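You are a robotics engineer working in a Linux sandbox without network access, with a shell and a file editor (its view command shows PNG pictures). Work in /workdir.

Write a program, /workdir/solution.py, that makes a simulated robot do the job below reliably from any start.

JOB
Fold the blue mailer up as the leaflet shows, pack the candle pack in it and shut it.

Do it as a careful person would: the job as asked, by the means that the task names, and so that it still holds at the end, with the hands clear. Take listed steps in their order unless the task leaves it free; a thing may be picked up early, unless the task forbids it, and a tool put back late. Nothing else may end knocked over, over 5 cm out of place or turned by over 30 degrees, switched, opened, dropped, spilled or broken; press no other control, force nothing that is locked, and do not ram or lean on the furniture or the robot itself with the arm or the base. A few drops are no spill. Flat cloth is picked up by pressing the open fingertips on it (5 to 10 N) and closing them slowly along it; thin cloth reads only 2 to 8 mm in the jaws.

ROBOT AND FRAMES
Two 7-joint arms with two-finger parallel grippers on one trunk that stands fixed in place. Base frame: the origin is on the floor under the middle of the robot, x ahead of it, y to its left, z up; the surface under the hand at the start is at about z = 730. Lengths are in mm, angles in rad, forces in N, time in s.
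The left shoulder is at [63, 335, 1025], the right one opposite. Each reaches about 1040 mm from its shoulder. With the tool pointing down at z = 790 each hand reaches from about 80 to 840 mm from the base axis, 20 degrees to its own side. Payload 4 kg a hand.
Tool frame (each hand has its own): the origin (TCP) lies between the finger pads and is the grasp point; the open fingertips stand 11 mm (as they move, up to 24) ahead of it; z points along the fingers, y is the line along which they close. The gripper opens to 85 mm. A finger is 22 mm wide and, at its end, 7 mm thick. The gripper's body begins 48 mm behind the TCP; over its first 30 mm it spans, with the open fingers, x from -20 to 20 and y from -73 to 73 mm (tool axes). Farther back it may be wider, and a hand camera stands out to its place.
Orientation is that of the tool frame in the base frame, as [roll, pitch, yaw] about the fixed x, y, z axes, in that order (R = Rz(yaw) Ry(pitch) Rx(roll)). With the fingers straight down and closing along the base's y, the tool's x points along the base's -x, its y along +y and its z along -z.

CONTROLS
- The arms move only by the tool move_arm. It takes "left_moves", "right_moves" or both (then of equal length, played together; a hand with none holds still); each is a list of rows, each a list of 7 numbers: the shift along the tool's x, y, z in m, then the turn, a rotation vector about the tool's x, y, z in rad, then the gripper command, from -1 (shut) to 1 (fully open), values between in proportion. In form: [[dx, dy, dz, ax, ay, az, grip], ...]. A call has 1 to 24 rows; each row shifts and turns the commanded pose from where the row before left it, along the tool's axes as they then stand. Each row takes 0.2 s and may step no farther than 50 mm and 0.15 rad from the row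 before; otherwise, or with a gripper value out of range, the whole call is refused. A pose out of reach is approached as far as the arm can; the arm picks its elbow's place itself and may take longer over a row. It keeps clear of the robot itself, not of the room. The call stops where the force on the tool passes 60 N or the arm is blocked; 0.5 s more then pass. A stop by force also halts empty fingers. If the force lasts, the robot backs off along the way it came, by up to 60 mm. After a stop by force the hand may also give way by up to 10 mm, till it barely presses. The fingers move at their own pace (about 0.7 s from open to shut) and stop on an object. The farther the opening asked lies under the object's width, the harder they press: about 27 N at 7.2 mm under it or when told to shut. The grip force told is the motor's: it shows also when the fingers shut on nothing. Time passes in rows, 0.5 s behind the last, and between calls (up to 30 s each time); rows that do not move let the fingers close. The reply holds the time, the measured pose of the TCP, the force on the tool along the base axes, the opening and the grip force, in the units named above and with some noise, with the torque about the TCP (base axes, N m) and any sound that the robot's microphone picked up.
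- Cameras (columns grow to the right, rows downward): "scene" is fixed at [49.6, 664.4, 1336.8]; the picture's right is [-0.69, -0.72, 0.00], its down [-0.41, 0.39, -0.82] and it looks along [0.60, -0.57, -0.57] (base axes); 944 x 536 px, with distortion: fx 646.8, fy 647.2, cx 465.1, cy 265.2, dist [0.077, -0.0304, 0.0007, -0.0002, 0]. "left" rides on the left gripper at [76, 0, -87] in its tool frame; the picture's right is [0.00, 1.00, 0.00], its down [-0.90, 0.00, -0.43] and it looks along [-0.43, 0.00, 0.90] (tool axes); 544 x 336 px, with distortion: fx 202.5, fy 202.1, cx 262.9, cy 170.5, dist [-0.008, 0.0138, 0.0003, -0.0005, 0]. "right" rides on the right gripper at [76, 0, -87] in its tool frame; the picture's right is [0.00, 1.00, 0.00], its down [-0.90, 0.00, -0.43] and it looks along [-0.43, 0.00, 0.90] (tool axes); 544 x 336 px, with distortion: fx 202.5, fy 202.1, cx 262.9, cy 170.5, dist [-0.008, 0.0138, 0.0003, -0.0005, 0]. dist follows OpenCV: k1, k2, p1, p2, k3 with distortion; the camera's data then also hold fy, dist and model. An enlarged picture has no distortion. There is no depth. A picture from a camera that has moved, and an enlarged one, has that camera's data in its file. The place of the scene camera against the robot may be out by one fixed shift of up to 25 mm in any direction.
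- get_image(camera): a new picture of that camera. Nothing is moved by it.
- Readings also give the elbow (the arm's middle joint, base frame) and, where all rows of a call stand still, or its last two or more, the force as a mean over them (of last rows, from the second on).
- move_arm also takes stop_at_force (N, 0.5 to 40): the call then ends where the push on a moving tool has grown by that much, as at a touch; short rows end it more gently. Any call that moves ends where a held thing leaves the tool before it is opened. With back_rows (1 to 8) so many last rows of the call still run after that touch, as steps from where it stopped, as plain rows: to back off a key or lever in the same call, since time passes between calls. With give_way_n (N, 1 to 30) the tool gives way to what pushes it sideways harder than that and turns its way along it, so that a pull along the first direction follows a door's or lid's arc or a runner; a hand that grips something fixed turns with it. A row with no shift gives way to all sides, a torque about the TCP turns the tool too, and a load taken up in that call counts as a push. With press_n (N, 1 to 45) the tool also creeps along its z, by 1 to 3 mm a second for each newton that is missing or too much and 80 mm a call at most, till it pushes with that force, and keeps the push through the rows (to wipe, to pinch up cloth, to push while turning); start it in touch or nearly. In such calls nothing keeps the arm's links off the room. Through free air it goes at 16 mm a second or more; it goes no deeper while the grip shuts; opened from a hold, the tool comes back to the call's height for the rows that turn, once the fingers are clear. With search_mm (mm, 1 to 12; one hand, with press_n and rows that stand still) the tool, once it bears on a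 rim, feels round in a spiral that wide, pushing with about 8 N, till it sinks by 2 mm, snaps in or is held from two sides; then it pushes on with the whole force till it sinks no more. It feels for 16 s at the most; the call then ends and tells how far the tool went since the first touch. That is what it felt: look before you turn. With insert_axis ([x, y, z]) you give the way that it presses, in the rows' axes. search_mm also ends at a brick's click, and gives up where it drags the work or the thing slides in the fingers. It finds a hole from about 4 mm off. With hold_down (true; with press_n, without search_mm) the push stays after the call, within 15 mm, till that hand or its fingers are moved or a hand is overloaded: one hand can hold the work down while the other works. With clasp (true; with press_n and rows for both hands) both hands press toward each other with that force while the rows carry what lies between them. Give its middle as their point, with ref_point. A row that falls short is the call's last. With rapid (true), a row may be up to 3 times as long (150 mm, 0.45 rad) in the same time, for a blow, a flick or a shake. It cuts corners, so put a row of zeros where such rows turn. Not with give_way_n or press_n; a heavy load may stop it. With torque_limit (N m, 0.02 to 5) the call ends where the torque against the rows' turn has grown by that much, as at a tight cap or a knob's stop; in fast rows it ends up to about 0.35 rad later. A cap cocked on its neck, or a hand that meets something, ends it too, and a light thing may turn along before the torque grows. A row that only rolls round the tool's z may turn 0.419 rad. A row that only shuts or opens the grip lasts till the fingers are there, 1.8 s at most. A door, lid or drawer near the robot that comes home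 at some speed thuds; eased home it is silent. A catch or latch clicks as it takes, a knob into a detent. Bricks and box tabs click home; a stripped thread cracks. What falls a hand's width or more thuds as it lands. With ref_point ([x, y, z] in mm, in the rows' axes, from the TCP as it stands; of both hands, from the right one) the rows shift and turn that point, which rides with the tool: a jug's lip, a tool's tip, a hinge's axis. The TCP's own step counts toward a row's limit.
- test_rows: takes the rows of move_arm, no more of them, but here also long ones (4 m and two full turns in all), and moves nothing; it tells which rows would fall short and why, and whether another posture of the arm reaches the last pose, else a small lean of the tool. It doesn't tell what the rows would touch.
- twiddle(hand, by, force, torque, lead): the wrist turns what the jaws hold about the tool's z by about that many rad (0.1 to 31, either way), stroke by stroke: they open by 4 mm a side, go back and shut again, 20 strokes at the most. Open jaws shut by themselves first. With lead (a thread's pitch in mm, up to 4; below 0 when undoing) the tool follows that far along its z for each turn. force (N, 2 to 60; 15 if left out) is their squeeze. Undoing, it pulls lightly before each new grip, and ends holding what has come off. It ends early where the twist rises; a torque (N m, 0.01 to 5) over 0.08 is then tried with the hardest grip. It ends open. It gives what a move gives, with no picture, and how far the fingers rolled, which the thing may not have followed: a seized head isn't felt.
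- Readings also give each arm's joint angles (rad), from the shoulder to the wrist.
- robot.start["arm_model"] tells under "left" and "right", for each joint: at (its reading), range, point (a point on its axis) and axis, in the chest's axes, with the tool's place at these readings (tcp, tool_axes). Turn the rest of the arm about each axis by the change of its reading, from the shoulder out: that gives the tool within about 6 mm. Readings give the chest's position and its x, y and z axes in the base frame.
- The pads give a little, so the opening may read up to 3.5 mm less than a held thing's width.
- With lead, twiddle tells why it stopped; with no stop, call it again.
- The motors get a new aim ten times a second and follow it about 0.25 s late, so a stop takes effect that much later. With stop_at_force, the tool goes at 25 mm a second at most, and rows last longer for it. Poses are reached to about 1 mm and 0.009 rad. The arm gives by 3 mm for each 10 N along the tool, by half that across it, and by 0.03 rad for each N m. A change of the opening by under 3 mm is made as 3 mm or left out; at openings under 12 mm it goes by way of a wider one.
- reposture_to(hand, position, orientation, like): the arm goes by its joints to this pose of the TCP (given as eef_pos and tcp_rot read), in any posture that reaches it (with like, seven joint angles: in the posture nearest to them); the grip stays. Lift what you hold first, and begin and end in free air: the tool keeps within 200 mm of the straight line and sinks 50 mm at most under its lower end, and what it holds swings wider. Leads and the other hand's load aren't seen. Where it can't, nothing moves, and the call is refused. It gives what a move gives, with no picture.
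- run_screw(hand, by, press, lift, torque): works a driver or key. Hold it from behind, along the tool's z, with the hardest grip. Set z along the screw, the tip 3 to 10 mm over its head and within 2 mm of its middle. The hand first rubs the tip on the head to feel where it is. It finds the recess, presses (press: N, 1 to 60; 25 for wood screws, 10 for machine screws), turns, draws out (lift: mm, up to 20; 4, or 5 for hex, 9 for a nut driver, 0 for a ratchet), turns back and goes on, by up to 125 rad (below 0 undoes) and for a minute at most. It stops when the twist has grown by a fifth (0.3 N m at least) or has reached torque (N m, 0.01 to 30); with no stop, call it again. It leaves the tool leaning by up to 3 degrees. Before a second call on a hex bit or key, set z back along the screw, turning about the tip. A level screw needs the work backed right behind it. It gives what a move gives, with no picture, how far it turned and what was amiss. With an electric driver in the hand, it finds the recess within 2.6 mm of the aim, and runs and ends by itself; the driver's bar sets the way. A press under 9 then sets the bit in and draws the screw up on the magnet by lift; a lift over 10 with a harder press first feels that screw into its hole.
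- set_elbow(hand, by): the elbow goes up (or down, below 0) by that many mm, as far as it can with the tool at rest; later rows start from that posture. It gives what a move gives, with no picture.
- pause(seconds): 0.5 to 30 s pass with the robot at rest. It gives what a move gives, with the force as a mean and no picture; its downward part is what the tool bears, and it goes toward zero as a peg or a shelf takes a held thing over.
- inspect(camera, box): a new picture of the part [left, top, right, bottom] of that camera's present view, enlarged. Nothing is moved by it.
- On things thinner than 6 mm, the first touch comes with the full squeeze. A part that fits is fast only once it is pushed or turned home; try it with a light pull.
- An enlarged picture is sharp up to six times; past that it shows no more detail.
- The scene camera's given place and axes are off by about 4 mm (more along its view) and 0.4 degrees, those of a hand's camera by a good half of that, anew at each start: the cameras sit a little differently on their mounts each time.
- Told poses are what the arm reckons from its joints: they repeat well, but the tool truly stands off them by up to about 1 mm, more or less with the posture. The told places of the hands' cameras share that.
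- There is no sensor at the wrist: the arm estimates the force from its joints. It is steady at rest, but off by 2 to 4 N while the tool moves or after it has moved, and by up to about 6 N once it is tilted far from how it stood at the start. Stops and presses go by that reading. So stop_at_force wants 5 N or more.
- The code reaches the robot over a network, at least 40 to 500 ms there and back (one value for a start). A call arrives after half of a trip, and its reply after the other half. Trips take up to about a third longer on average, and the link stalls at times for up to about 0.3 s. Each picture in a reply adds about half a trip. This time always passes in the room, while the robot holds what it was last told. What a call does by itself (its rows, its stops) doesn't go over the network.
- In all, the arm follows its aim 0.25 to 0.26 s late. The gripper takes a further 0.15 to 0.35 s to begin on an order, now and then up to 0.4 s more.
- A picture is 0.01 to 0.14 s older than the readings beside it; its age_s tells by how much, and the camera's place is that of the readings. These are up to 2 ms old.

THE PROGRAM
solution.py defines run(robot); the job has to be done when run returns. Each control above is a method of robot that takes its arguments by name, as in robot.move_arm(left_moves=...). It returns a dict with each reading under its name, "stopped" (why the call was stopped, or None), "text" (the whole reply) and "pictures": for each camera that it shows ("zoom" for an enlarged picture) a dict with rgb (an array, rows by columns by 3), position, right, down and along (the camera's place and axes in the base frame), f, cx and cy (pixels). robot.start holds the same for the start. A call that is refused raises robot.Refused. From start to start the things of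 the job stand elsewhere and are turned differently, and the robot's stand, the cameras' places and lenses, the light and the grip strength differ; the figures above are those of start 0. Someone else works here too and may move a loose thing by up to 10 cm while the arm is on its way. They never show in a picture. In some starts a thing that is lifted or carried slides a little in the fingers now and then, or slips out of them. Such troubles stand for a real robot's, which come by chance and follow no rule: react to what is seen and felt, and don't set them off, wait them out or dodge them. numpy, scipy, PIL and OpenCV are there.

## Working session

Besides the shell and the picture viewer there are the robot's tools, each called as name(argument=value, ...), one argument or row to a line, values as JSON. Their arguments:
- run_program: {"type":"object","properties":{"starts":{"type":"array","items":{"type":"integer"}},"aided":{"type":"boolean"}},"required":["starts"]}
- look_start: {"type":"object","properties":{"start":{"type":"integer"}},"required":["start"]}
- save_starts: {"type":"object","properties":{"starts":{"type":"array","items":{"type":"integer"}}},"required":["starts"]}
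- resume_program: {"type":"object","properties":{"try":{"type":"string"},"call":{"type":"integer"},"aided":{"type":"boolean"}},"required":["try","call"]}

Start 0 reads:
time: 0.0
left_eef_pos: [549.2, 303.0, 973.5]
left_tcp_rot: [-3.141, 0.0, 3.141]
left_ft_force: [0.0, 0.0, 0.0]
left_torque: [0.0, 0.0, 0.0]
left_opening: 85.1
left_gripper_force: 0.1
left_joint angles: [0.571, 0.583, 0.864, 1.477, -0.452, 1.288, -2.805]
left_elbow: [263.0, 209.0, 1373.0]
right_eef_pos: [518.9, -160.2, 1000.2]
right_tcp_rot: [3.14, 0.0, 3.14]
right_ft_force: [0.0, 0.0, 0.0]
right_torque: [0.0, 0.0, 0.0]
right_opening: 85.1
right_gripper_force: 0.1
right_joint angles: [-0.066, 0.562, -0.709, 1.384, 0.363, 1.326, 2.487]
right_elbow: [279.9, -350.8, 1383.0]
chest position: [0.1, 0.1, 1024.8]
chest axes: [[1.0, 0.0, 0.0], [0.0, 1.0, 0.0], [0.0, 0.0, 1.0]]
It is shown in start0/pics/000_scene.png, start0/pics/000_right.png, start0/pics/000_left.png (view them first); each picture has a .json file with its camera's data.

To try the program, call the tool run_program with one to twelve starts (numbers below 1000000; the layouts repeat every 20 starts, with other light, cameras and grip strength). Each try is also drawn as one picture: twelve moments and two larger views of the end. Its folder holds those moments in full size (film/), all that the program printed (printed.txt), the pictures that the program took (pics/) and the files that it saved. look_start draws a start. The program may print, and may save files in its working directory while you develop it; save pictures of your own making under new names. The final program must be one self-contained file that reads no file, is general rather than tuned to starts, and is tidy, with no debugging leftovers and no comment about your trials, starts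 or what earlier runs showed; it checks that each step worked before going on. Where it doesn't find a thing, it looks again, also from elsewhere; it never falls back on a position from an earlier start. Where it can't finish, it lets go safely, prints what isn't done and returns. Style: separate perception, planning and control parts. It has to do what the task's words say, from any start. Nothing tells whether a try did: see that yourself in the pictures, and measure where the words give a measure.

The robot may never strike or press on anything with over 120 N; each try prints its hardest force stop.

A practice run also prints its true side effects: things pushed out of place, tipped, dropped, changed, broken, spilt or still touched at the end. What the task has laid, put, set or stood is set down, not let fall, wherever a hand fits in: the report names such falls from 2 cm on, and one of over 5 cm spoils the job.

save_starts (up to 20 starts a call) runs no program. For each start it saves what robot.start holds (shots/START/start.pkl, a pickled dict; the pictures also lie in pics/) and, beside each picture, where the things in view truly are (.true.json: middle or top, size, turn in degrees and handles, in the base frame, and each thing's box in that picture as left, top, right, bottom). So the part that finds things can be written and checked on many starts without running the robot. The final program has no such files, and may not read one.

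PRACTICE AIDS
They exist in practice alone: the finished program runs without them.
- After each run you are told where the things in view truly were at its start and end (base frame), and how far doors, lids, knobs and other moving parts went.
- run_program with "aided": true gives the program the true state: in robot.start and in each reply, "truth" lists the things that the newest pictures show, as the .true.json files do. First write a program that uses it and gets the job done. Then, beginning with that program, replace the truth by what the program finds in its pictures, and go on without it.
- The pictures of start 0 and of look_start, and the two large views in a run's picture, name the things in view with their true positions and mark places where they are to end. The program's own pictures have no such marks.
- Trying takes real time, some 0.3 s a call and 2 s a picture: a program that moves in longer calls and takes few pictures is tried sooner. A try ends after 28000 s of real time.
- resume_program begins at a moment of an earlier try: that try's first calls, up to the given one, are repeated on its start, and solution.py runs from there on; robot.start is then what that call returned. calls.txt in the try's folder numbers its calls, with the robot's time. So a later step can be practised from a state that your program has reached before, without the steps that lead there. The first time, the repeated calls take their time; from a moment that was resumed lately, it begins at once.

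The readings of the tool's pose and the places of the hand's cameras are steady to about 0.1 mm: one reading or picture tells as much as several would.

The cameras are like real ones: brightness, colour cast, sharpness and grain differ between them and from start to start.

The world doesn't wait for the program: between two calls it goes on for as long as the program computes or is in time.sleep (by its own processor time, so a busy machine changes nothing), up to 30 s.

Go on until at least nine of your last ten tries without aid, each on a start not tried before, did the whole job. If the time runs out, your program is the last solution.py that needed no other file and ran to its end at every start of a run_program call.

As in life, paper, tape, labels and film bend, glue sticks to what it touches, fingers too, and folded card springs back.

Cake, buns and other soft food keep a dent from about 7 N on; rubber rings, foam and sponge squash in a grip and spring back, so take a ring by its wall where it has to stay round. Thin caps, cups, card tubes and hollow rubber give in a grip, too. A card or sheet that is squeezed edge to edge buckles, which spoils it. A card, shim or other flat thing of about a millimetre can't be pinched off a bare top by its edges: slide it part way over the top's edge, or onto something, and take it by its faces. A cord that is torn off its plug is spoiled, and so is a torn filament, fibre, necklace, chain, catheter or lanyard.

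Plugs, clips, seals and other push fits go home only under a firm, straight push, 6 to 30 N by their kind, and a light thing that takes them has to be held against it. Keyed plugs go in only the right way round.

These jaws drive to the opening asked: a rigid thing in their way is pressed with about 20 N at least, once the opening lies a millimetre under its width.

```bash
cd /workdir; ls -laR . | head -50; cat start0/pics/*.json; nproc; free -g; python3 -c "import cv2, numpy, scipy; print(cv2.__version__, numpy.__version__, scipy.__version__)"
```

```text
.:
total 16
drwxr-xr-x  4 agent agent 4096 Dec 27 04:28 .
drwxr-xr-x 22 root  root  4096 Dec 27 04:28 ..
drwxr-xr-x  2 agent agent 4096 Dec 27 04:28 pics
drwxr-xr-x  3 agent agent 4096 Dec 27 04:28 start0

./pics:
total 8
drwxr-xr-x 2 agent agent 4096 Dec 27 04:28 .
drwxr-xr-x 4 agent agent 4096 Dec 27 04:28 ..

./start0:
total 12
drwxr-xr-x 3 agent agent 4096 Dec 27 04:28 .
drwxr-xr-x 4 agent agent 4096 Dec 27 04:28 ..
drwxr-xr-x 2 agent agent 4096 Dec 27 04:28 pics

./start0/pics:
total 1324
drwxr-xr-x 2 agent agent   4096 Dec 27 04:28 .
drwxr-xr-x 3 agent agent   4096 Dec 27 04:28 ..
-rw-r--r-- 1 agent agent    267 Jan  1  1970 000_left.json
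-rw-r--r-- 1 agent agent 294148 Jan  1  1970 000_left.png
-rw-r--r-- 1 agent agent    271 Jan  1  1970 000_right.json
-rw-r--r-- 1 agent agent 297545 Jan  1  1970 000_right.png
-rw-r--r-- 1 agent agent    274 Jan  1  1970 000_scene.json
-rw-r--r-- 1 agent agent 738834 Jan  1  1970 000_scene.png
{"position": [473.5, 302.8, 1060.8], "right": [-0.0002, 1.0, 0.0003], "down": [0.9028, 0.0001, 0.43], "along": [0.43, 0.0004, -0.9028], "f": 202.5, "cx": 262.9, "cy": 170.5, "fy": 202.1, "dist": [-0.008, 0.0138, 0.0003, -0.0005, 0], "model": "radial", "age_s": 0.021}{"position": [443.4, -160.2, 1087.3], "right": [0.002, 1.0, 0.0019], "down": [0.9031, -0.0027, 0.4296], "along": [0.4296, 0.0008, -0.9031], "f": 202.5, "cx": 262.9, "cy": 170.5, "fy": 202.1, "dist": [-0.008, 0.0138, 0.0003, -0.0005, 0], "model": "radial", "age_s": 0.042}{"position": [49.6, 664.4, 1336.8], "right": [-0.6915, -0.7224, 0.0], "down": [-0.4088, 0.3913, -0.8245], "along": [0.5956, -0.5701, -0.5659], "f": 646.8, "cx": 465.1, "cy": 265.2, "fy": 647.2, "dist": [0.077, -0.0304, 0.0007, -0.0002, 0], "model": "radial", "age_s": 0.021}2
               total        used        free      shared  buff/cache   available
Mem:               3           0           3           0           0           3
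Swap:              0           0           0
4.12.0 2.3.5 1.16.1
```

View /workdir/start0/pics/000_scene.png

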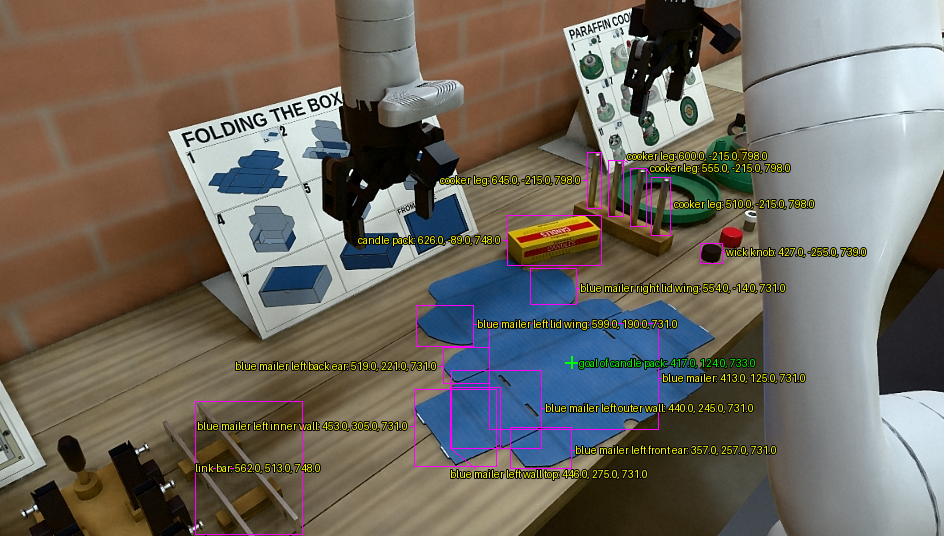

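View /workdir/start0/pics/000_right.png

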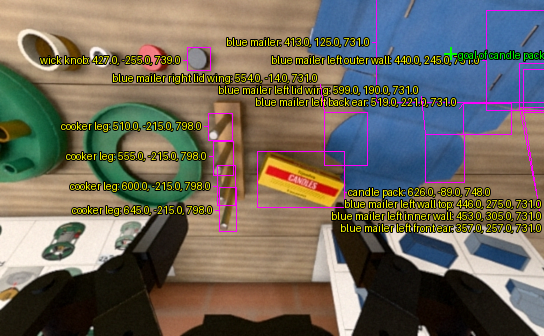

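View /workdir/start0/pics/000_left.png

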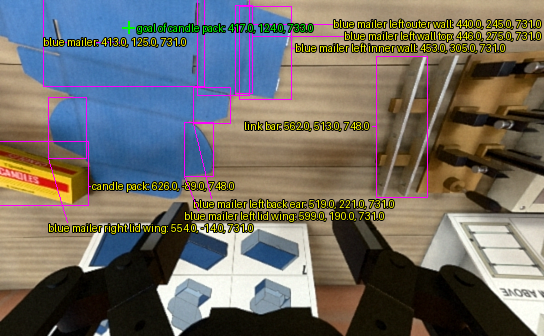

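save_starts(
  starts=[0,1,2,3,4,5,6,7,8,9,10,11,12,13,14,15,16,17,18,19],
)

```text
shots/0: start.pkl, pics/000_scene.true.json, pics/000_right.true.json, pics/000_left.true.json
shots/1: start.pkl, pics/000_scene.true.json, pics/000_right.true.json, pics/000_left.true.json
shots/2: start.pkl, pics/000_scene.true.json, pics/000_right.true.json, pics/000_left.true.json
shots/3: start.pkl, pics/000_scene.true.json, pics/000_right.true.json, pics/000_left.true.json
shots/4: start.pkl, pics/000_scene.true.json, pics/000_right.true.json, pics/000_left.true.json
shots/5: start.pkl, pics/000_scene.true.json, pics/000_right.true.json, pics/000_left.true.json
shots/6: start.pkl, pics/000_scene.true.json, pics/000_right.true.json, pics/000_left.true.json
shots/7: start.pkl, pics/000_scene.true.json, pics/000_right.true.json, pics/000_left.true.json
shots/8: start.pkl, pics/000_scene.true.json, pics/000_right.true.json, pics/000_left.true.json
shots/9: start.pkl, pics/000_scene.true.json, pics/000_right.true.json, pics/000_left.true.json
shots/10: start.pkl, pics/000_scene.true.json, pics/000_right.true.json, pics/000_left.true.json
shots/11: start.pkl, pics/000_scene.true.json, pics/000_right.true.json, pics/000_left.true.json
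shots/12: start.pkl, pics/000_scene.true.json, pics/000_right.true.json, pics/000_left.true.json
shots/13: start.pkl, pics/000_scene.true.json, pics/000_right.true.json, pics/000_left.true.json
shots/14: start.pkl, pics/000_scene.true.json, pics/000_right.true.json, pics/000_left.true.json
shots/15: start.pkl, pics/000_scene.true.json, pics/000_right.true.json, pics/000_left.true.json
shots/16: start.pkl, pics/000_scene.true.json, pics/000_right.true.json, pics/000_left.true.json
shots/17: start.pkl, pics/000_scene.true.json, pics/000_right.true.json, pics/000_left.true.json
shots/18: start.pkl, pics/000_scene.true.json, pics/000_right.true.json, pics/000_left.true.json
shots/19: start.pkl, pics/000_scene.true.json, pics/000_right.true.json, pics/000_left.true.json
```

```bash
cd /workdir; ls shots/0 shots/0/pics; python3 -m json.tool shots/0/pics/000_scene.true.json | tr -d ' \n' | sed 's/},{/},\n{/g'; echo; python3 -c "
import pickle
d=pickle.load(open('shots/0/start.pkl','rb'))
for k,v in d.items():
    if k=='pictures':
        for c,p in v.items(): print(c,{a:(b if a!='rgb' else b.shape) for a,b in p.items()})
    else: print(k,v)
"
```

```text
shots/0:
pics
start.pkl

shots/0/pics:
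000_left.json
000_left.png
000_left.true.json
000_right.json
000_right.png
000_right.true.json
000_scene.json
000_scene.png
000_scene.true.json
{"time_s":0.0,"things":[{"name":"bluemailer","centre":[413.0,125.0,731.0],"size":[191.0,113.0,3.0],"yaw":-102.0,"tilt":0,"foot_top_z":[730.0,733.0],"box":[489,323,658,429]},
{"name":"candlepack","centre":[626.0,-89.0,748.0],"size":[150.0,55.0,36.0],"yaw":69.0,"tilt":0,"foot_top_z":[730.0,766.0],"box":[507,215,601,265]},
{"name":"bluemailerinside","top":[417.0,124.0,733.0],"size":[147.0,86.0],"yaw":-102.0},
{"name":"cookerleg","centre":[510.0,-215.0,798.0],"size":[12.0,12.0,125.0],"yaw":-90.0,"tilt":0,"foot_top_z":[736.0,861.0],"box":[651,177,670,235]},
{"name":"cookerleg","centre":[555.0,-215.0,798.0],"size":[12.0,12.0,125.0],"yaw":-90.0,"tilt":0,"foot_top_z":[736.0,861.0],"box":[630,168,646,226]},
{"name":"cookerleg","centre":[600.0,-215.0,798.0],"size":[12.0,12.0,125.0],"yaw":-90.0,"tilt":0,"foot_top_z":[736.0,861.0],"box":[608,160,623,216]},
{"name":"cookerleg","centre":[645.0,-215.0,798.0],"size":[12.0,12.0,125.0],"yaw":-90.0,"tilt":0,"foot_top_z":[736.0,861.0],"box":[587,152,601,208]},
{"name":"bluemailerleftbackear","centre":[519.0,221.0,731.0],"handles":[[519.0,241.0,731.0]],"moves":"turns","axis":[0.98,-0.22,0.0],"pivot":[516.0,196.0,731.0],"now":0.0,"shut_open":[90.0,0.0],"box":[443,347,489,383]},
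{"name":"bluemailerleftinnerwall","centre":[453.0,305.0,731.0],"handles":[[457.0,324.0,731.0]],"moves":"turns","axis":[0.98,-0.22,0.0],"pivot":[447.0,278.0,731.0],"now":0.0,"shut_open":[90.0,0.0],"box":[414,389,496,466]},
{"name":"bluemailerleftwalltop","centre":[446.0,275.0,731.0],"moves":"turns","axis":[0.98,-0.22,0.0],"pivot":[445.0,272.0,731.0],"now":0.0,"shut_open":[90.0,0.0],"box":[450,387,500,448]},
{"name":"bluemailerleftlidwing","centre":[599.0,190.0,731.0],"handles":[[615.0,205.0,731.0]],"moves":"turns","axis":[0.98,-0.22,0.0],"pivot":[592.0,171.0,731.0],"now":0.0,"shut_open":[90.0,0.0],"box":[416,305,473,346]},
{"name":"bluemailerleftouterwall","centre":[440.0,245.0,731.0],"moves":"turns","axis":[0.98,-0.22,0.0],"pivot":[434.0,218.0,731.0],"now":-0.0,"shut_open":[90.0,0.0],"box":[451,370,541,448]},
{"name":"wickknob","centre":[427.0,-255.0,739.0],"size":[30.0,30.0,19.0],"yaw":90.0,"tilt":0,"foot_top_z":[730.0,749.0],"box":[700,243,722,263]},
{"name":"linkbar","centre":[562.0,513.0,748.0],"size":[4.0,216.0,24.0],"yaw":-90.0,"tilt":0,"foot_top_z":[736.0,760.0],"box":[195,401,302,534]},
{"name":"bluemailerrightlidwing","centre":[554.0,-14.0,731.0],"handles":[[562.0,-34.0,731.0]],"moves":"turns","axis":[-0.98,0.22,0.0],"pivot":[556.0,6.0,731.0],"now":0.0,"shut_open":[90.0,0.0],"box":[530,268,576,304]},
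{"name":"bluemailerleftfrontear","centre":[357.0,257.0,731.0],"handles":[[366.0,275.0,731.0]],"moves":"turns","axis":[0.98,-0.22,0.0],"pivot":[350.0,233.0,731.0],"now":-0.0,"shut_open":[90.0,0.0],"box":[510,427,571,468]}]}
stopped None
text time: 0.0
left_eef_pos: [549.2, 303.0, 973.5]
left_tcp_rot: [-3.141, 0.0, 3.141]
left_ft_force: [0.0, 0.0, 0.0]
left_torque: [0.0, 0.0, 0.0]
left_opening: 85.1
left_gripper_force: 0.1
left_joint angles: [0.571, 0.583, 0.864, 1.477, -0.452, 1.288, -2.805]
left_elbow: [263.0, 209.0, 1373.0]
right_eef_pos: [518.9, -160.2, 1000.2]
right_tcp_rot: [3.14, 0.0, 3.14]
right_ft_force: [0.0, 0.0, 0.0]
right_torque: [0.0, 0.0, 0.0]
right_opening: 85.1
right_gripper_force: 0.1
right_joint angles: [-0.066, 0.562, -0.709, 1.384, 0.363, 1.326, 2.487]
right_elbow: [279.9, -350.8, 1383.0]
chest position: [0.1, 0.1, 1024.8]
chest axes: [[1.0, 0.0, 0.0], [0.0, 1.0, 0.0], [0.0, 0.0, 1.0]]
time 0.0
left_eef_pos [549.2, 303.0, 973.5]
left_tcp_rot [-3.141, 0.0, 3.141]
left_ft_force [0.0, 0.0, 0.0]
left_torque [0.0, 0.0, 0.0]
left_opening 85.1
left_gripper_force 0.1
left_joint angles [0.571, 0.583, 0.864, 1.477, -0.452, 1.288, -2.805]
left_elbow [263.0, 209.0, 1373.0]
right_eef_pos [518.9, -160.2, 1000.2]
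right_tcp_rot [3.14, 0.0, 3.14]
right_ft_force [0.0, 0.0, 0.0]
right_torque [0.0, 0.0, 0.0]
right_opening 85.1
right_gripper_force 0.1
right_joint angles [-0.066, 0.562, -0.709, 1.384, 0.363, 1.326, 2.487]
right_elbow [279.9, -350.8, 1383.0]
chest position [0.1, 0.1, 1024.8]
chest axes [[1.0, 0.0, 0.0], [0.0, 1.0, 0.0], [0.0, 0.0, 1.0]]
scene {'position': array([  49.6,  664.4, 1336.8]), 'right': array([-0.6915, -0.7224,  0.    ]), 'down': array([-0.4088,  0.3913, -0.8245]), 'along': array([ 0.5956, -0.5701, -0.5659]), 'f': 646.8, 'cx': 465.1, 'cy': 265.2, 'fy': 647.2, 'dist': array([ 0.077 , -0.0304,  0.0007, -0.0002,  0.    ]), 'model': 'radial', 'age_s': 0.021, 'rgb': (536, 944, 3)}
right {'position': array([ 443.4, -160.2, 1087.3]), 'right': array([0.002 , 1.    , 0.0019]), 'down': array([ 0.9031, -0.0027,  0.4296]), 'along': array([ 4.296e-01,  8.000e-04, -9.031e-01]), 'f': 202.5, 'cx': 262.9, 'cy': 170.5, 'fy': 202.1, 'dist': array([-0.008 ,  0.0138,  0.0003, -0.0005,  0.    ]), 'model': 'radial', 'age_s': 0.042, 'rgb': (336, 544, 3)}
left {'position': array([ 473.5,  302.8, 1060.8]), 'right': array([-2.e-04,  1.e+00,  3.e-04]), 'down': array([9.028e-01, 1.000e-04, 4.300e-01]), 'along': array([ 4.300e-01,  4.000e-04, -9.028e-01]), 'f': 202.5, 'cx': 262.9, 'cy': 170.5, 'fy': 202.1, 'dist': array([-0.008 ,  0.0138,  0.0003, -0.0005,  0.    ]), 'model': 'radial', 'age_s': 0.021, 'rgb': (336, 544, 3)}
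arm_model {'left': {'at': [0.57037, 0.58381, 0.86341, 1.47707, -0.45169, 1.28823, -2.8044], 'range': [[-3.05433, 3.05433], [-2.19911, 2.19911], [-3.05433, 3.05433], [0.03491, 2.53073], [-3.05433, 3.05433], [-2.04204, 2.04204], [-3.05433, 3.05433]], 'point': [[60.0, 330.0, -128.4], [62.9, 334.5, 0.0], [164.0, 277.3, 175.5], [262.7, 209.0, 348.4], [452.8, 269.6, 287.7], [548.9, 303.0, 258.2], [549.0, 302.8, 90.7]], 'axis': [[0.0, 0.0, -1.0], [0.5399, 0.8417, 0.0], [0.4639, -0.2976, 0.8344], [-0.183, 0.8894, 0.419], [0.9063, 0.3177, -0.2786], [-0.3309, 0.9437, -0.0003], [0.0003, -0.0002, -1.0]], 'slides': [False, False, False, False, False, False, False], 'tcp': [549.0, 302.8, -51.3], 'tool_axes': [[-1.0, -0.0001, -0.0003], [-0.0001, 1.0, -0.0002], [0.0003, -0.0002, -1.0]]}, 'right': {'at': [-0.06562, 0.56235, -0.70773, 1.38335, 0.36355, 1.32715, 2.48727], 'range': [[-3.05433, 3.05433], [-2.19911, 2.19911], [-3.05433, 3.05433], [0.03491, 2.53073], [-3.05433, 3.05433], [-2.04204, 2.04204], [-3.05433, 3.05433]], 'point': [[60.0, -330.0, -128.4], [59.6, -335.4, 0.0], [171.1, -349.1, 178.0], [279.9, -351.4, 358.2], [437.5, -223.5, 310.3], [519.1, -160.9, 284.9], [518.9, -160.4, 117.4]], 'axis': [[0.0, 0.0, 1.0], [0.0656, 0.9978, 0.0], [-0.532, 0.035, -0.846], [-0.499, 0.7943, 0.3466], [-0.7713, -0.5894, 0.2403], [-0.6069, 0.7948, 0.0016], [0.0002, -0.0018, 1.0]], 'slides': [False, False, False, False, False, False, False], 'tcp': [518.9, -160.2, -24.6], 'tool_axes': [[-1.0, 0.0022, 0.0002], [0.0022, 1.0, 0.0018], [-0.0002, 0.0018, -1.0]]}}
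```

```bash
cd /workdir; cat > /tmp/ls_true.py <<'E'
import json,glob
for s in range(20):
    seen={}
    for c in ['scene','left','right']:
        d=json.load(open(f'shots/{s}/pics/000_{c}.true.json'))
        for t in d['things']:
            seen.setdefault(t['name'],t)
    m=seen.get('blue mailer');p=seen.get('candle pack');i=seen.get('blue mailer inside')
    import pickle
    st=pickle.load(open(f'shots/{s}/start.pkl','rb'))
    print(s,m and (m['centre'],m['size'],m['yaw']),p and (p['centre'],p['size'],p['yaw']), i and (i['top'],i['size']), st['left_eef_pos'],st['right_eef_pos'],st['chest position'], st['pictures']['scene']['position'])
    print('    ',[k for k in seen if 'mailer' not in k], len([k for k in seen if 'mailer' in k]))
E
python3 /tmp/ls_true.py
python3 -c "
from PIL import Image
for k in range(0,20,4):
    im=Image.new('RGB',(944*2,536*2))
    for j in range(4):
        im.paste(Image.open(f'shots/{k+j}/pics/000_scene.png'),((j%2)*944,(j//2)*536))
    im.save(f'/tmp/m{k}.png')
"
```

```text
0 ([413.0, 125.0, 731.0], [191.0, 113.0, 3.0], -102.0) ([626.0, -89.0, 748.0], [150.0, 55.0, 36.0], 69.0) ([417.0, 124.0, 733.0], [147.0, 86.0]) [549.2, 303.0, 973.5] [518.9, -160.2, 1000.2] [0.1, 0.1, 1024.8] [  49.6  664.4 1336.8]
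     ['candle pack', 'cooker leg', 'wick knob', 'link bar'] 9
1 ([354.0, 77.0, 731.0], [191.0, 113.0, 3.0], -82.0) ([544.0, -182.0, 748.0], [150.0, 55.0, 36.0], 122.0) ([358.0, 77.0, 733.0], [147.0, 86.0]) [501.5, 208.9, 1012.0] [505.8, -199.2, 995.8] [-0.2, 0.1, 1024.9] [ 133.3  619.3 1399. ]
     ['candle pack', 'cooker leg'] 11
2 ([374.0, -99.0, 731.0], [191.0, 113.0, 3.0], -76.0) ([567.0, -274.0, 748.0], [150.0, 55.0, 36.0], 18.0) ([378.0, -98.0, 733.0], [147.0, 86.0]) [373.4, 44.8, 983.4] [494.2, -476.3, 1060.8] [0.1, 0.1, 1024.8] [ 290.8  542.8 1406.3]
     ['candle pack', 'cooker leg'] 11
3 ([426.0, 18.0, 731.0], [191.0, 113.0, 3.0], 6.0) ([496.0, -152.0, 748.0], [150.0, 55.0, 36.0], 175.0) ([426.0, 22.0, 733.0], [147.0, 86.0]) [349.2, 140.1, 998.8] [483.5, -248.2, 1034.3] [0.0, 0.0, 1024.8] [  93.4 -390.2 1479.8]
     ['candle pack', 'cooker leg'] 11
4 ([478.0, 100.0, 731.0], [191.0, 113.0, 3.0], -66.0) ([644.0, -190.0, 748.0], [150.0, 55.0, 36.0], -6.0) ([482.0, 102.0, 733.0], [147.0, 86.0]) [502.7, 205.9, 1064.5] [516.6, -171.6, 1006.5] [-0.0, -0.1, 1024.9] [ 206.8  605.  1410.4]
     ['candle pack', 'cooker leg', 'wick knob'] 10
5 ([389.0, 23.0, 731.0], [191.0, 113.0, 3.0], -71.0) ([582.0, -223.0, 748.0], [150.0, 55.0, 36.0], 134.0) ([392.0, 25.0, 733.0], [147.0, 86.0]) [422.2, 182.1, 941.6] [532.4, -331.8, 973.2] [0.1, 0.1, 1024.7] [ 251.4  560.  1416.7]
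     ['candle pack', 'cooker leg', 'link bar'] 10
6 ([347.0, 83.0, 731.0], [191.0, 113.0, 3.0], -77.0) ([575.0, -123.0, 748.0], [150.0, 55.0, 36.0], -137.0) ([351.0, 84.0, 733.0], [147.0, 86.0]) [323.2, 192.9, 1013.1] [513.8, -176.9, 1039.7] [-0.0, -0.2, 1024.7] [ 254.6  712.9 1392.1]
     ['candle pack', 'cooker leg'] 11
7 ([472.0, 178.0, 731.0], [191.0, 113.0, 3.0], -68.0) ([704.0, -28.0, 748.0], [150.0, 55.0, 36.0], -110.0) ([476.0, 179.0, 733.0], [147.0, 86.0]) [502.4, 403.6, 985.7] [449.1, -98.9, 1062.4] [0.1, -0.1, 1025.1] [ 277.5 1144.9 1460.2]
     ['candle pack', 'cooker leg', 'link bar', 'slat clip'] 10
8 ([402.0, 126.0, 731.0], [191.0, 113.0, 3.0], -71.0) ([462.0, -118.0, 748.0], [150.0, 55.0, 36.0], 15.0) ([406.0, 127.0, 733.0], [147.0, 86.0]) [534.6, 391.8, 941.9] [520.1, -157.3, 963.4] [0.1, -0.0, 1024.7] [-243.8 1277.3 1659.9]
     ['candle pack', 'cooker leg', 'link bar', 'slat clip', 'wick knob'] 6
9 ([481.0, 173.0, 731.0], [191.0, 113.0, 3.0], -90.0) ([617.0, -75.0, 748.0], [150.0, 55.0, 36.0], -94.0) ([485.0, 173.0, 733.0], [147.0, 86.0]) [304.5, 221.7, 1048.3] [529.0, -126.3, 988.8] [-0.0, -0.2, 1024.8] [ 219.1  622.8 1413.9]
     ['candle pack', 'cooker leg', 'wick knob', 'filler cap'] 9
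10 ([415.0, 37.0, 731.0], [191.0, 113.0, 3.0], -75.0) ([632.0, -229.0, 748.0], [150.0, 55.0, 36.0], -41.0) ([419.0, 38.0, 733.0], [147.0, 86.0]) [341.9, 156.2, 1071.5] [497.0, -220.5, 1023.5] [0.1, 0.1, 1024.9] [ 131.   827.5 1648.5]
     ['candle pack', 'cooker leg', 'wick knob'] 10
11 ([432.0, 143.0, 731.0], [191.0, 113.0, 3.0], -58.0) ([549.0, -100.0, 748.0], [150.0, 55.0, 36.0], -3.0) ([436.0, 145.0, 733.0], [147.0, 86.0]) [479.4, 255.6, 994.2] [444.6, -116.9, 1044.5] [0.1, 0.2, 1024.8] [ 209.5  758.1 1300.9]
     ['candle pack', 'cooker leg'] 12
12 ([456.0, 127.0, 731.0], [191.0, 113.0, 3.0], -124.0) ([452.0, -130.0, 748.0], [150.0, 55.0, 36.0], 8.0) ([459.0, 125.0, 733.0], [147.0, 86.0]) [460.5, 288.7, 965.1] [516.8, -165.1, 1013.8] [-0.0, -0.2, 1024.8] [  53.6 -388.9 1427.7]
     ['candle pack', 'cooker leg', 'wick knob'] 10
13 ([381.0, 143.0, 731.0], [191.0, 113.0, 3.0], -96.0) ([489.0, -170.0, 748.0], [150.0, 55.0, 36.0], 20.0) ([385.0, 143.0, 733.0], [147.0, 86.0]) [568.6, 421.9, 973.8] [448.8, -99.0, 1049.1] [0.1, 0.1, 1024.7] [  -5.9  927.1 1603.2]
     ['candle pack', 'link bar', 'slat clip', 'louvre handle', 'cooker leg'] 5
14 ([345.0, 44.0, 731.0], [191.0, 113.0, 3.0], -81.0) ([592.0, -238.0, 748.0], [150.0, 55.0, 36.0], -79.0) ([349.0, 45.0, 733.0], [147.0, 86.0]) [418.7, 626.1, 1043.9] [562.4, -334.3, 993.6] [-0.0, 0.0, 1024.9] [  41.6  -27.6 1807.2]
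     ['candle pack', 'cooker leg', 'slat clip', 'louvre frame', 'cooker top', 'louvre handle'] 2
15 ([474.0, 124.0, 731.0], [191.0, 113.0, 3.0], -74.0) ([671.0, -127.0, 748.0], [150.0, 55.0, 36.0], 112.0) ([477.0, 125.0, 733.0], [147.0, 86.0]) [489.4, 235.5, 992.9] [521.1, -153.0, 980.9] [-0.0, -0.1, 1024.8] [  -1.7  542.6 1298.6]
     ['candle pack', 'cooker leg', 'wick knob'] 10
16 ([391.0, 165.0, 731.0], [191.0, 113.0, 3.0], -96.0) ([569.0, -129.0, 748.0], [150.0, 55.0, 36.0], 64.0) ([395.0, 164.0, 733.0], [147.0, 86.0]) [479.0, 405.7, 1048.1] [446.0, -111.5, 1043.5] [-0.1, -0.2, 1024.8] [  98.1  567.6 1501.6]
     ['candle pack', 'cooker leg', 'link bar', 'slat clip'] 6
17 ([427.0, 119.0, 731.0], [191.0, 113.0, 3.0], -90.0) ([581.0, -192.0, 748.0], [150.0, 55.0, 36.0], 155.0) ([431.0, 119.0, 733.0], [147.0, 86.0]) [486.7, 240.5, 1070.9] [577.4, -243.7, 963.0] [-0.0, -0.1, 1024.8] [ 194.1  632.8 1414.5]
     ['candle pack', 'cooker leg', 'cooker top', 'wick knob', 'filler cap'] 8
18 ([355.0, 127.0, 731.0], [191.0, 113.0, 3.0], -79.0) ([512.0, -118.0, 748.0], [150.0, 55.0, 36.0], -110.0) ([359.0, 128.0, 733.0], [147.0, 86.0]) [342.1, 701.1, 986.9] [517.6, -164.9, 1022.2] [-0.0, -0.1, 1024.7] [  70.6 -369.6 1528.9]
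     ['candle pack', 'slat clip', 'cooker leg', 'louvre frame', 'louvre handle', 'link bar'] 2
19 ([505.0, 204.0, 731.0], [191.0, 113.0, 3.0], 8.0) ([581.0, -12.0, 748.0], [150.0, 55.0, 36.0], 10.0) ([505.0, 208.0, 733.0], [147.0, 86.0]) [546.7, 454.0, 942.3] [451.7, -87.1, 1041.7] [-0.1, -0.1, 1024.7] [-102.6  830.6 1617.3]
     ['candle pack', 'link bar', 'slat clip', 'louvre handle', 'cooker leg'] 7
```

View /tmp/m0.png

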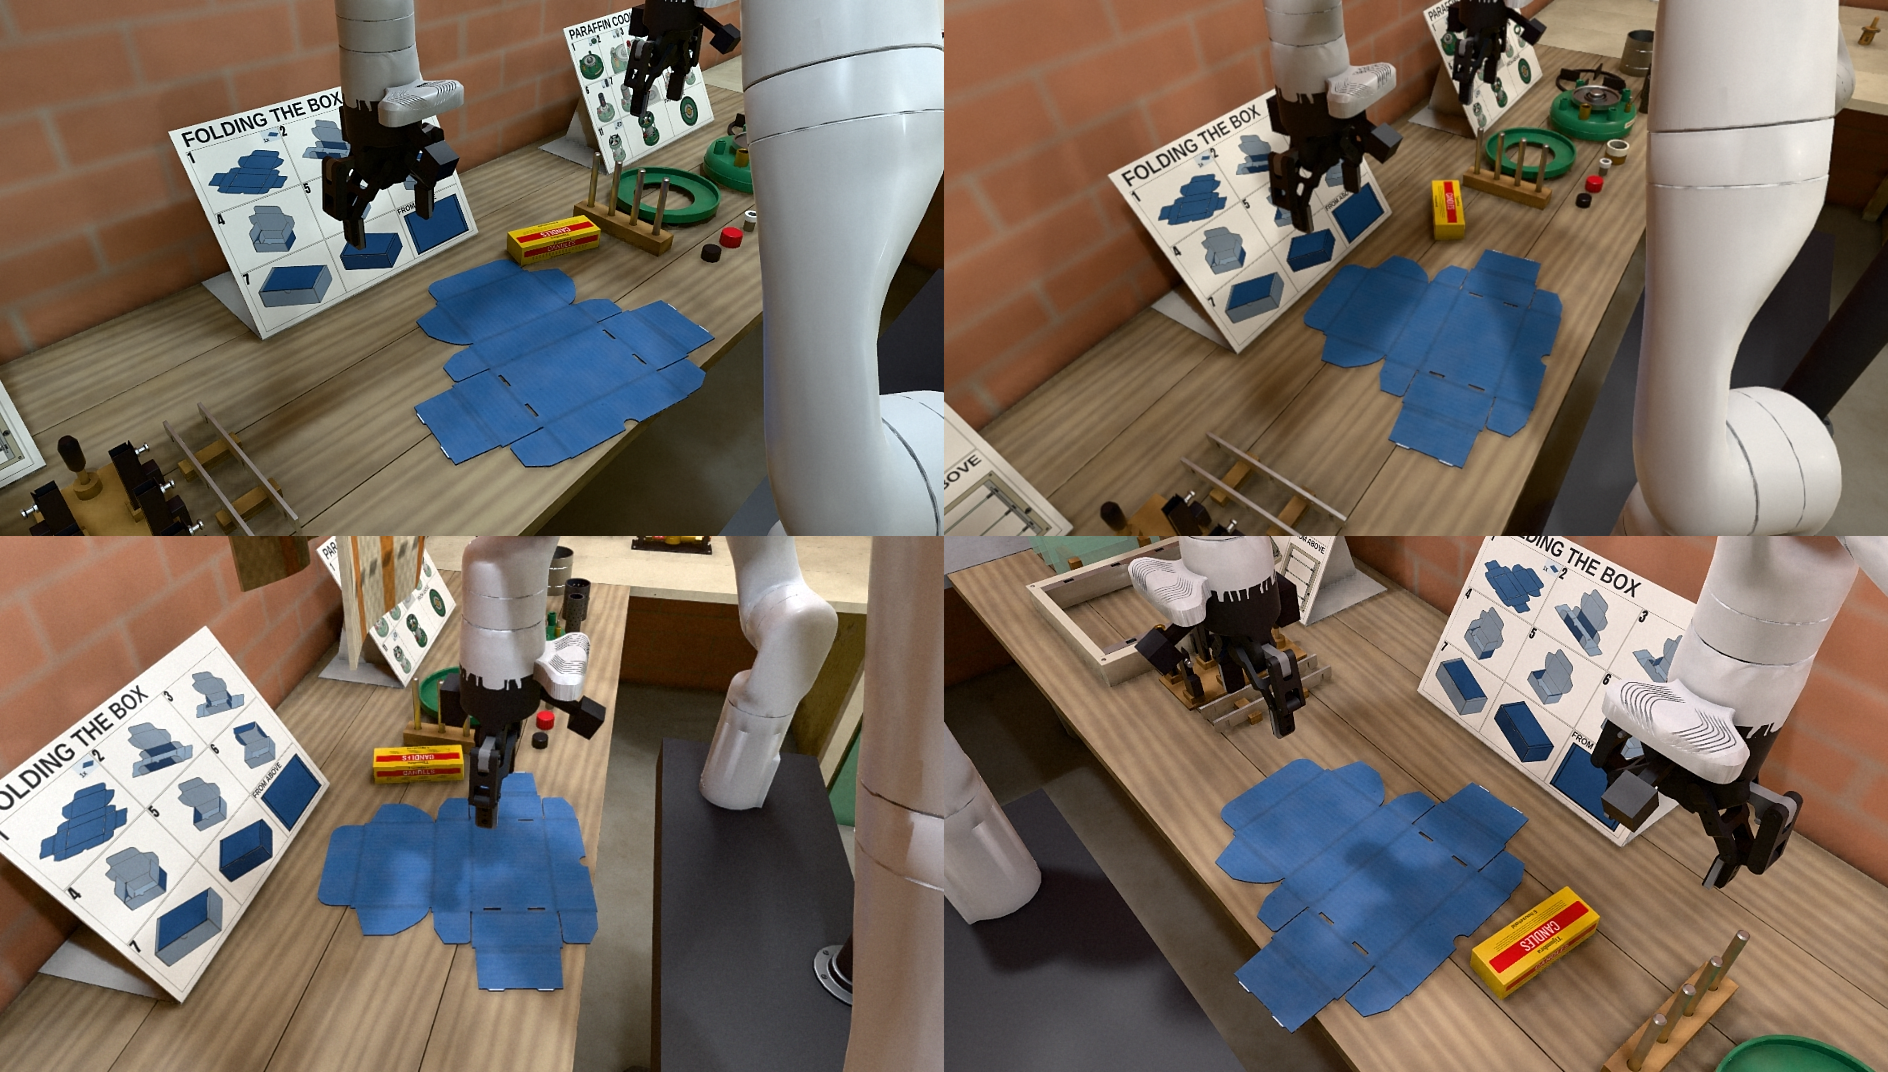

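```bash
cd /workdir; python3 -c "
from PIL import Image
for k,n in [(4,'a'),(12,'b')]:
    im=Image.new('RGB',(630*3,358*3))
    for j in range(8):
        im.paste(Image.open(f'shots/{k+j}/pics/000_scene.png').resize((630,358)),((j%3)*630,(j//3)*358))
    im.save(f'/tmp/m{n}.png')
"
cat > solution.py <<'E'
import numpy as np
from scipy.spatial.transform import Rotation as Ro
from PIL import Image
def run(robot):
    s=robot.start
    print(s.keys())
    print(s.get('truth'))
    def pose(r,h): return np.array(r[h+'_eef_pos']),Ro.from_euler('xyz',r[h+'_tcp_rot']).as_matrix()
    r=s
    def go(h,p,R,g=1):
        nonlocal r
        p0,R0=pose(r,h)
        w=Ro.from_matrix(R0.T@R).as_rotvec()
        n=int(max(np.linalg.norm(p-p0)/45,np.linalg.norm(w)/0.14))+1
        rows=[];Rc=R0
        for i in range(n):
            rows.append(list(Rc.T@(p-p0)/n/1000)+list(w/n)+[g]); Rc=Rc@Ro.from_rotvec(w/n).as_matrix()
        r=robot.move_arm(**{h+'_moves':rows})
        print(r['text'], r['pictures'].keys())
    D=np.diag([-1.,1,-1])
    go('left',np.array([560,230,950.]),Ro.from_euler('y',-0.5).as_matrix()@D)
    a=robot.get_image(camera='left')
    a=robot.inspect(camera='left',box=[130,40,420,260])
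    print(a['text'],{k:(v if k!='rgb' else v.shape) for k,v in a['pictures']['zoom'].items()})
    go('left',np.array([450,450,1000.]),D)
    a=robot.get_image(camera='scene')
    a=robot.inspect(camera='scene',box=[160,60,490,350])
    a=robot.inspect(camera='scene',box=[180,110,330,220])
    a=robot.inspect(camera='scene',box=[280,90,430,200])
    a=robot.inspect(camera='scene',box=[220,180,370,290])
    a=robot.inspect(camera='scene',box=[320,150,470,260])
    a=robot.inspect(camera='scene',box=[400,240,730,480])
    a=robot.inspect(camera='scene',box=[400,360,570,480])
E
```

```text
(no output)
```

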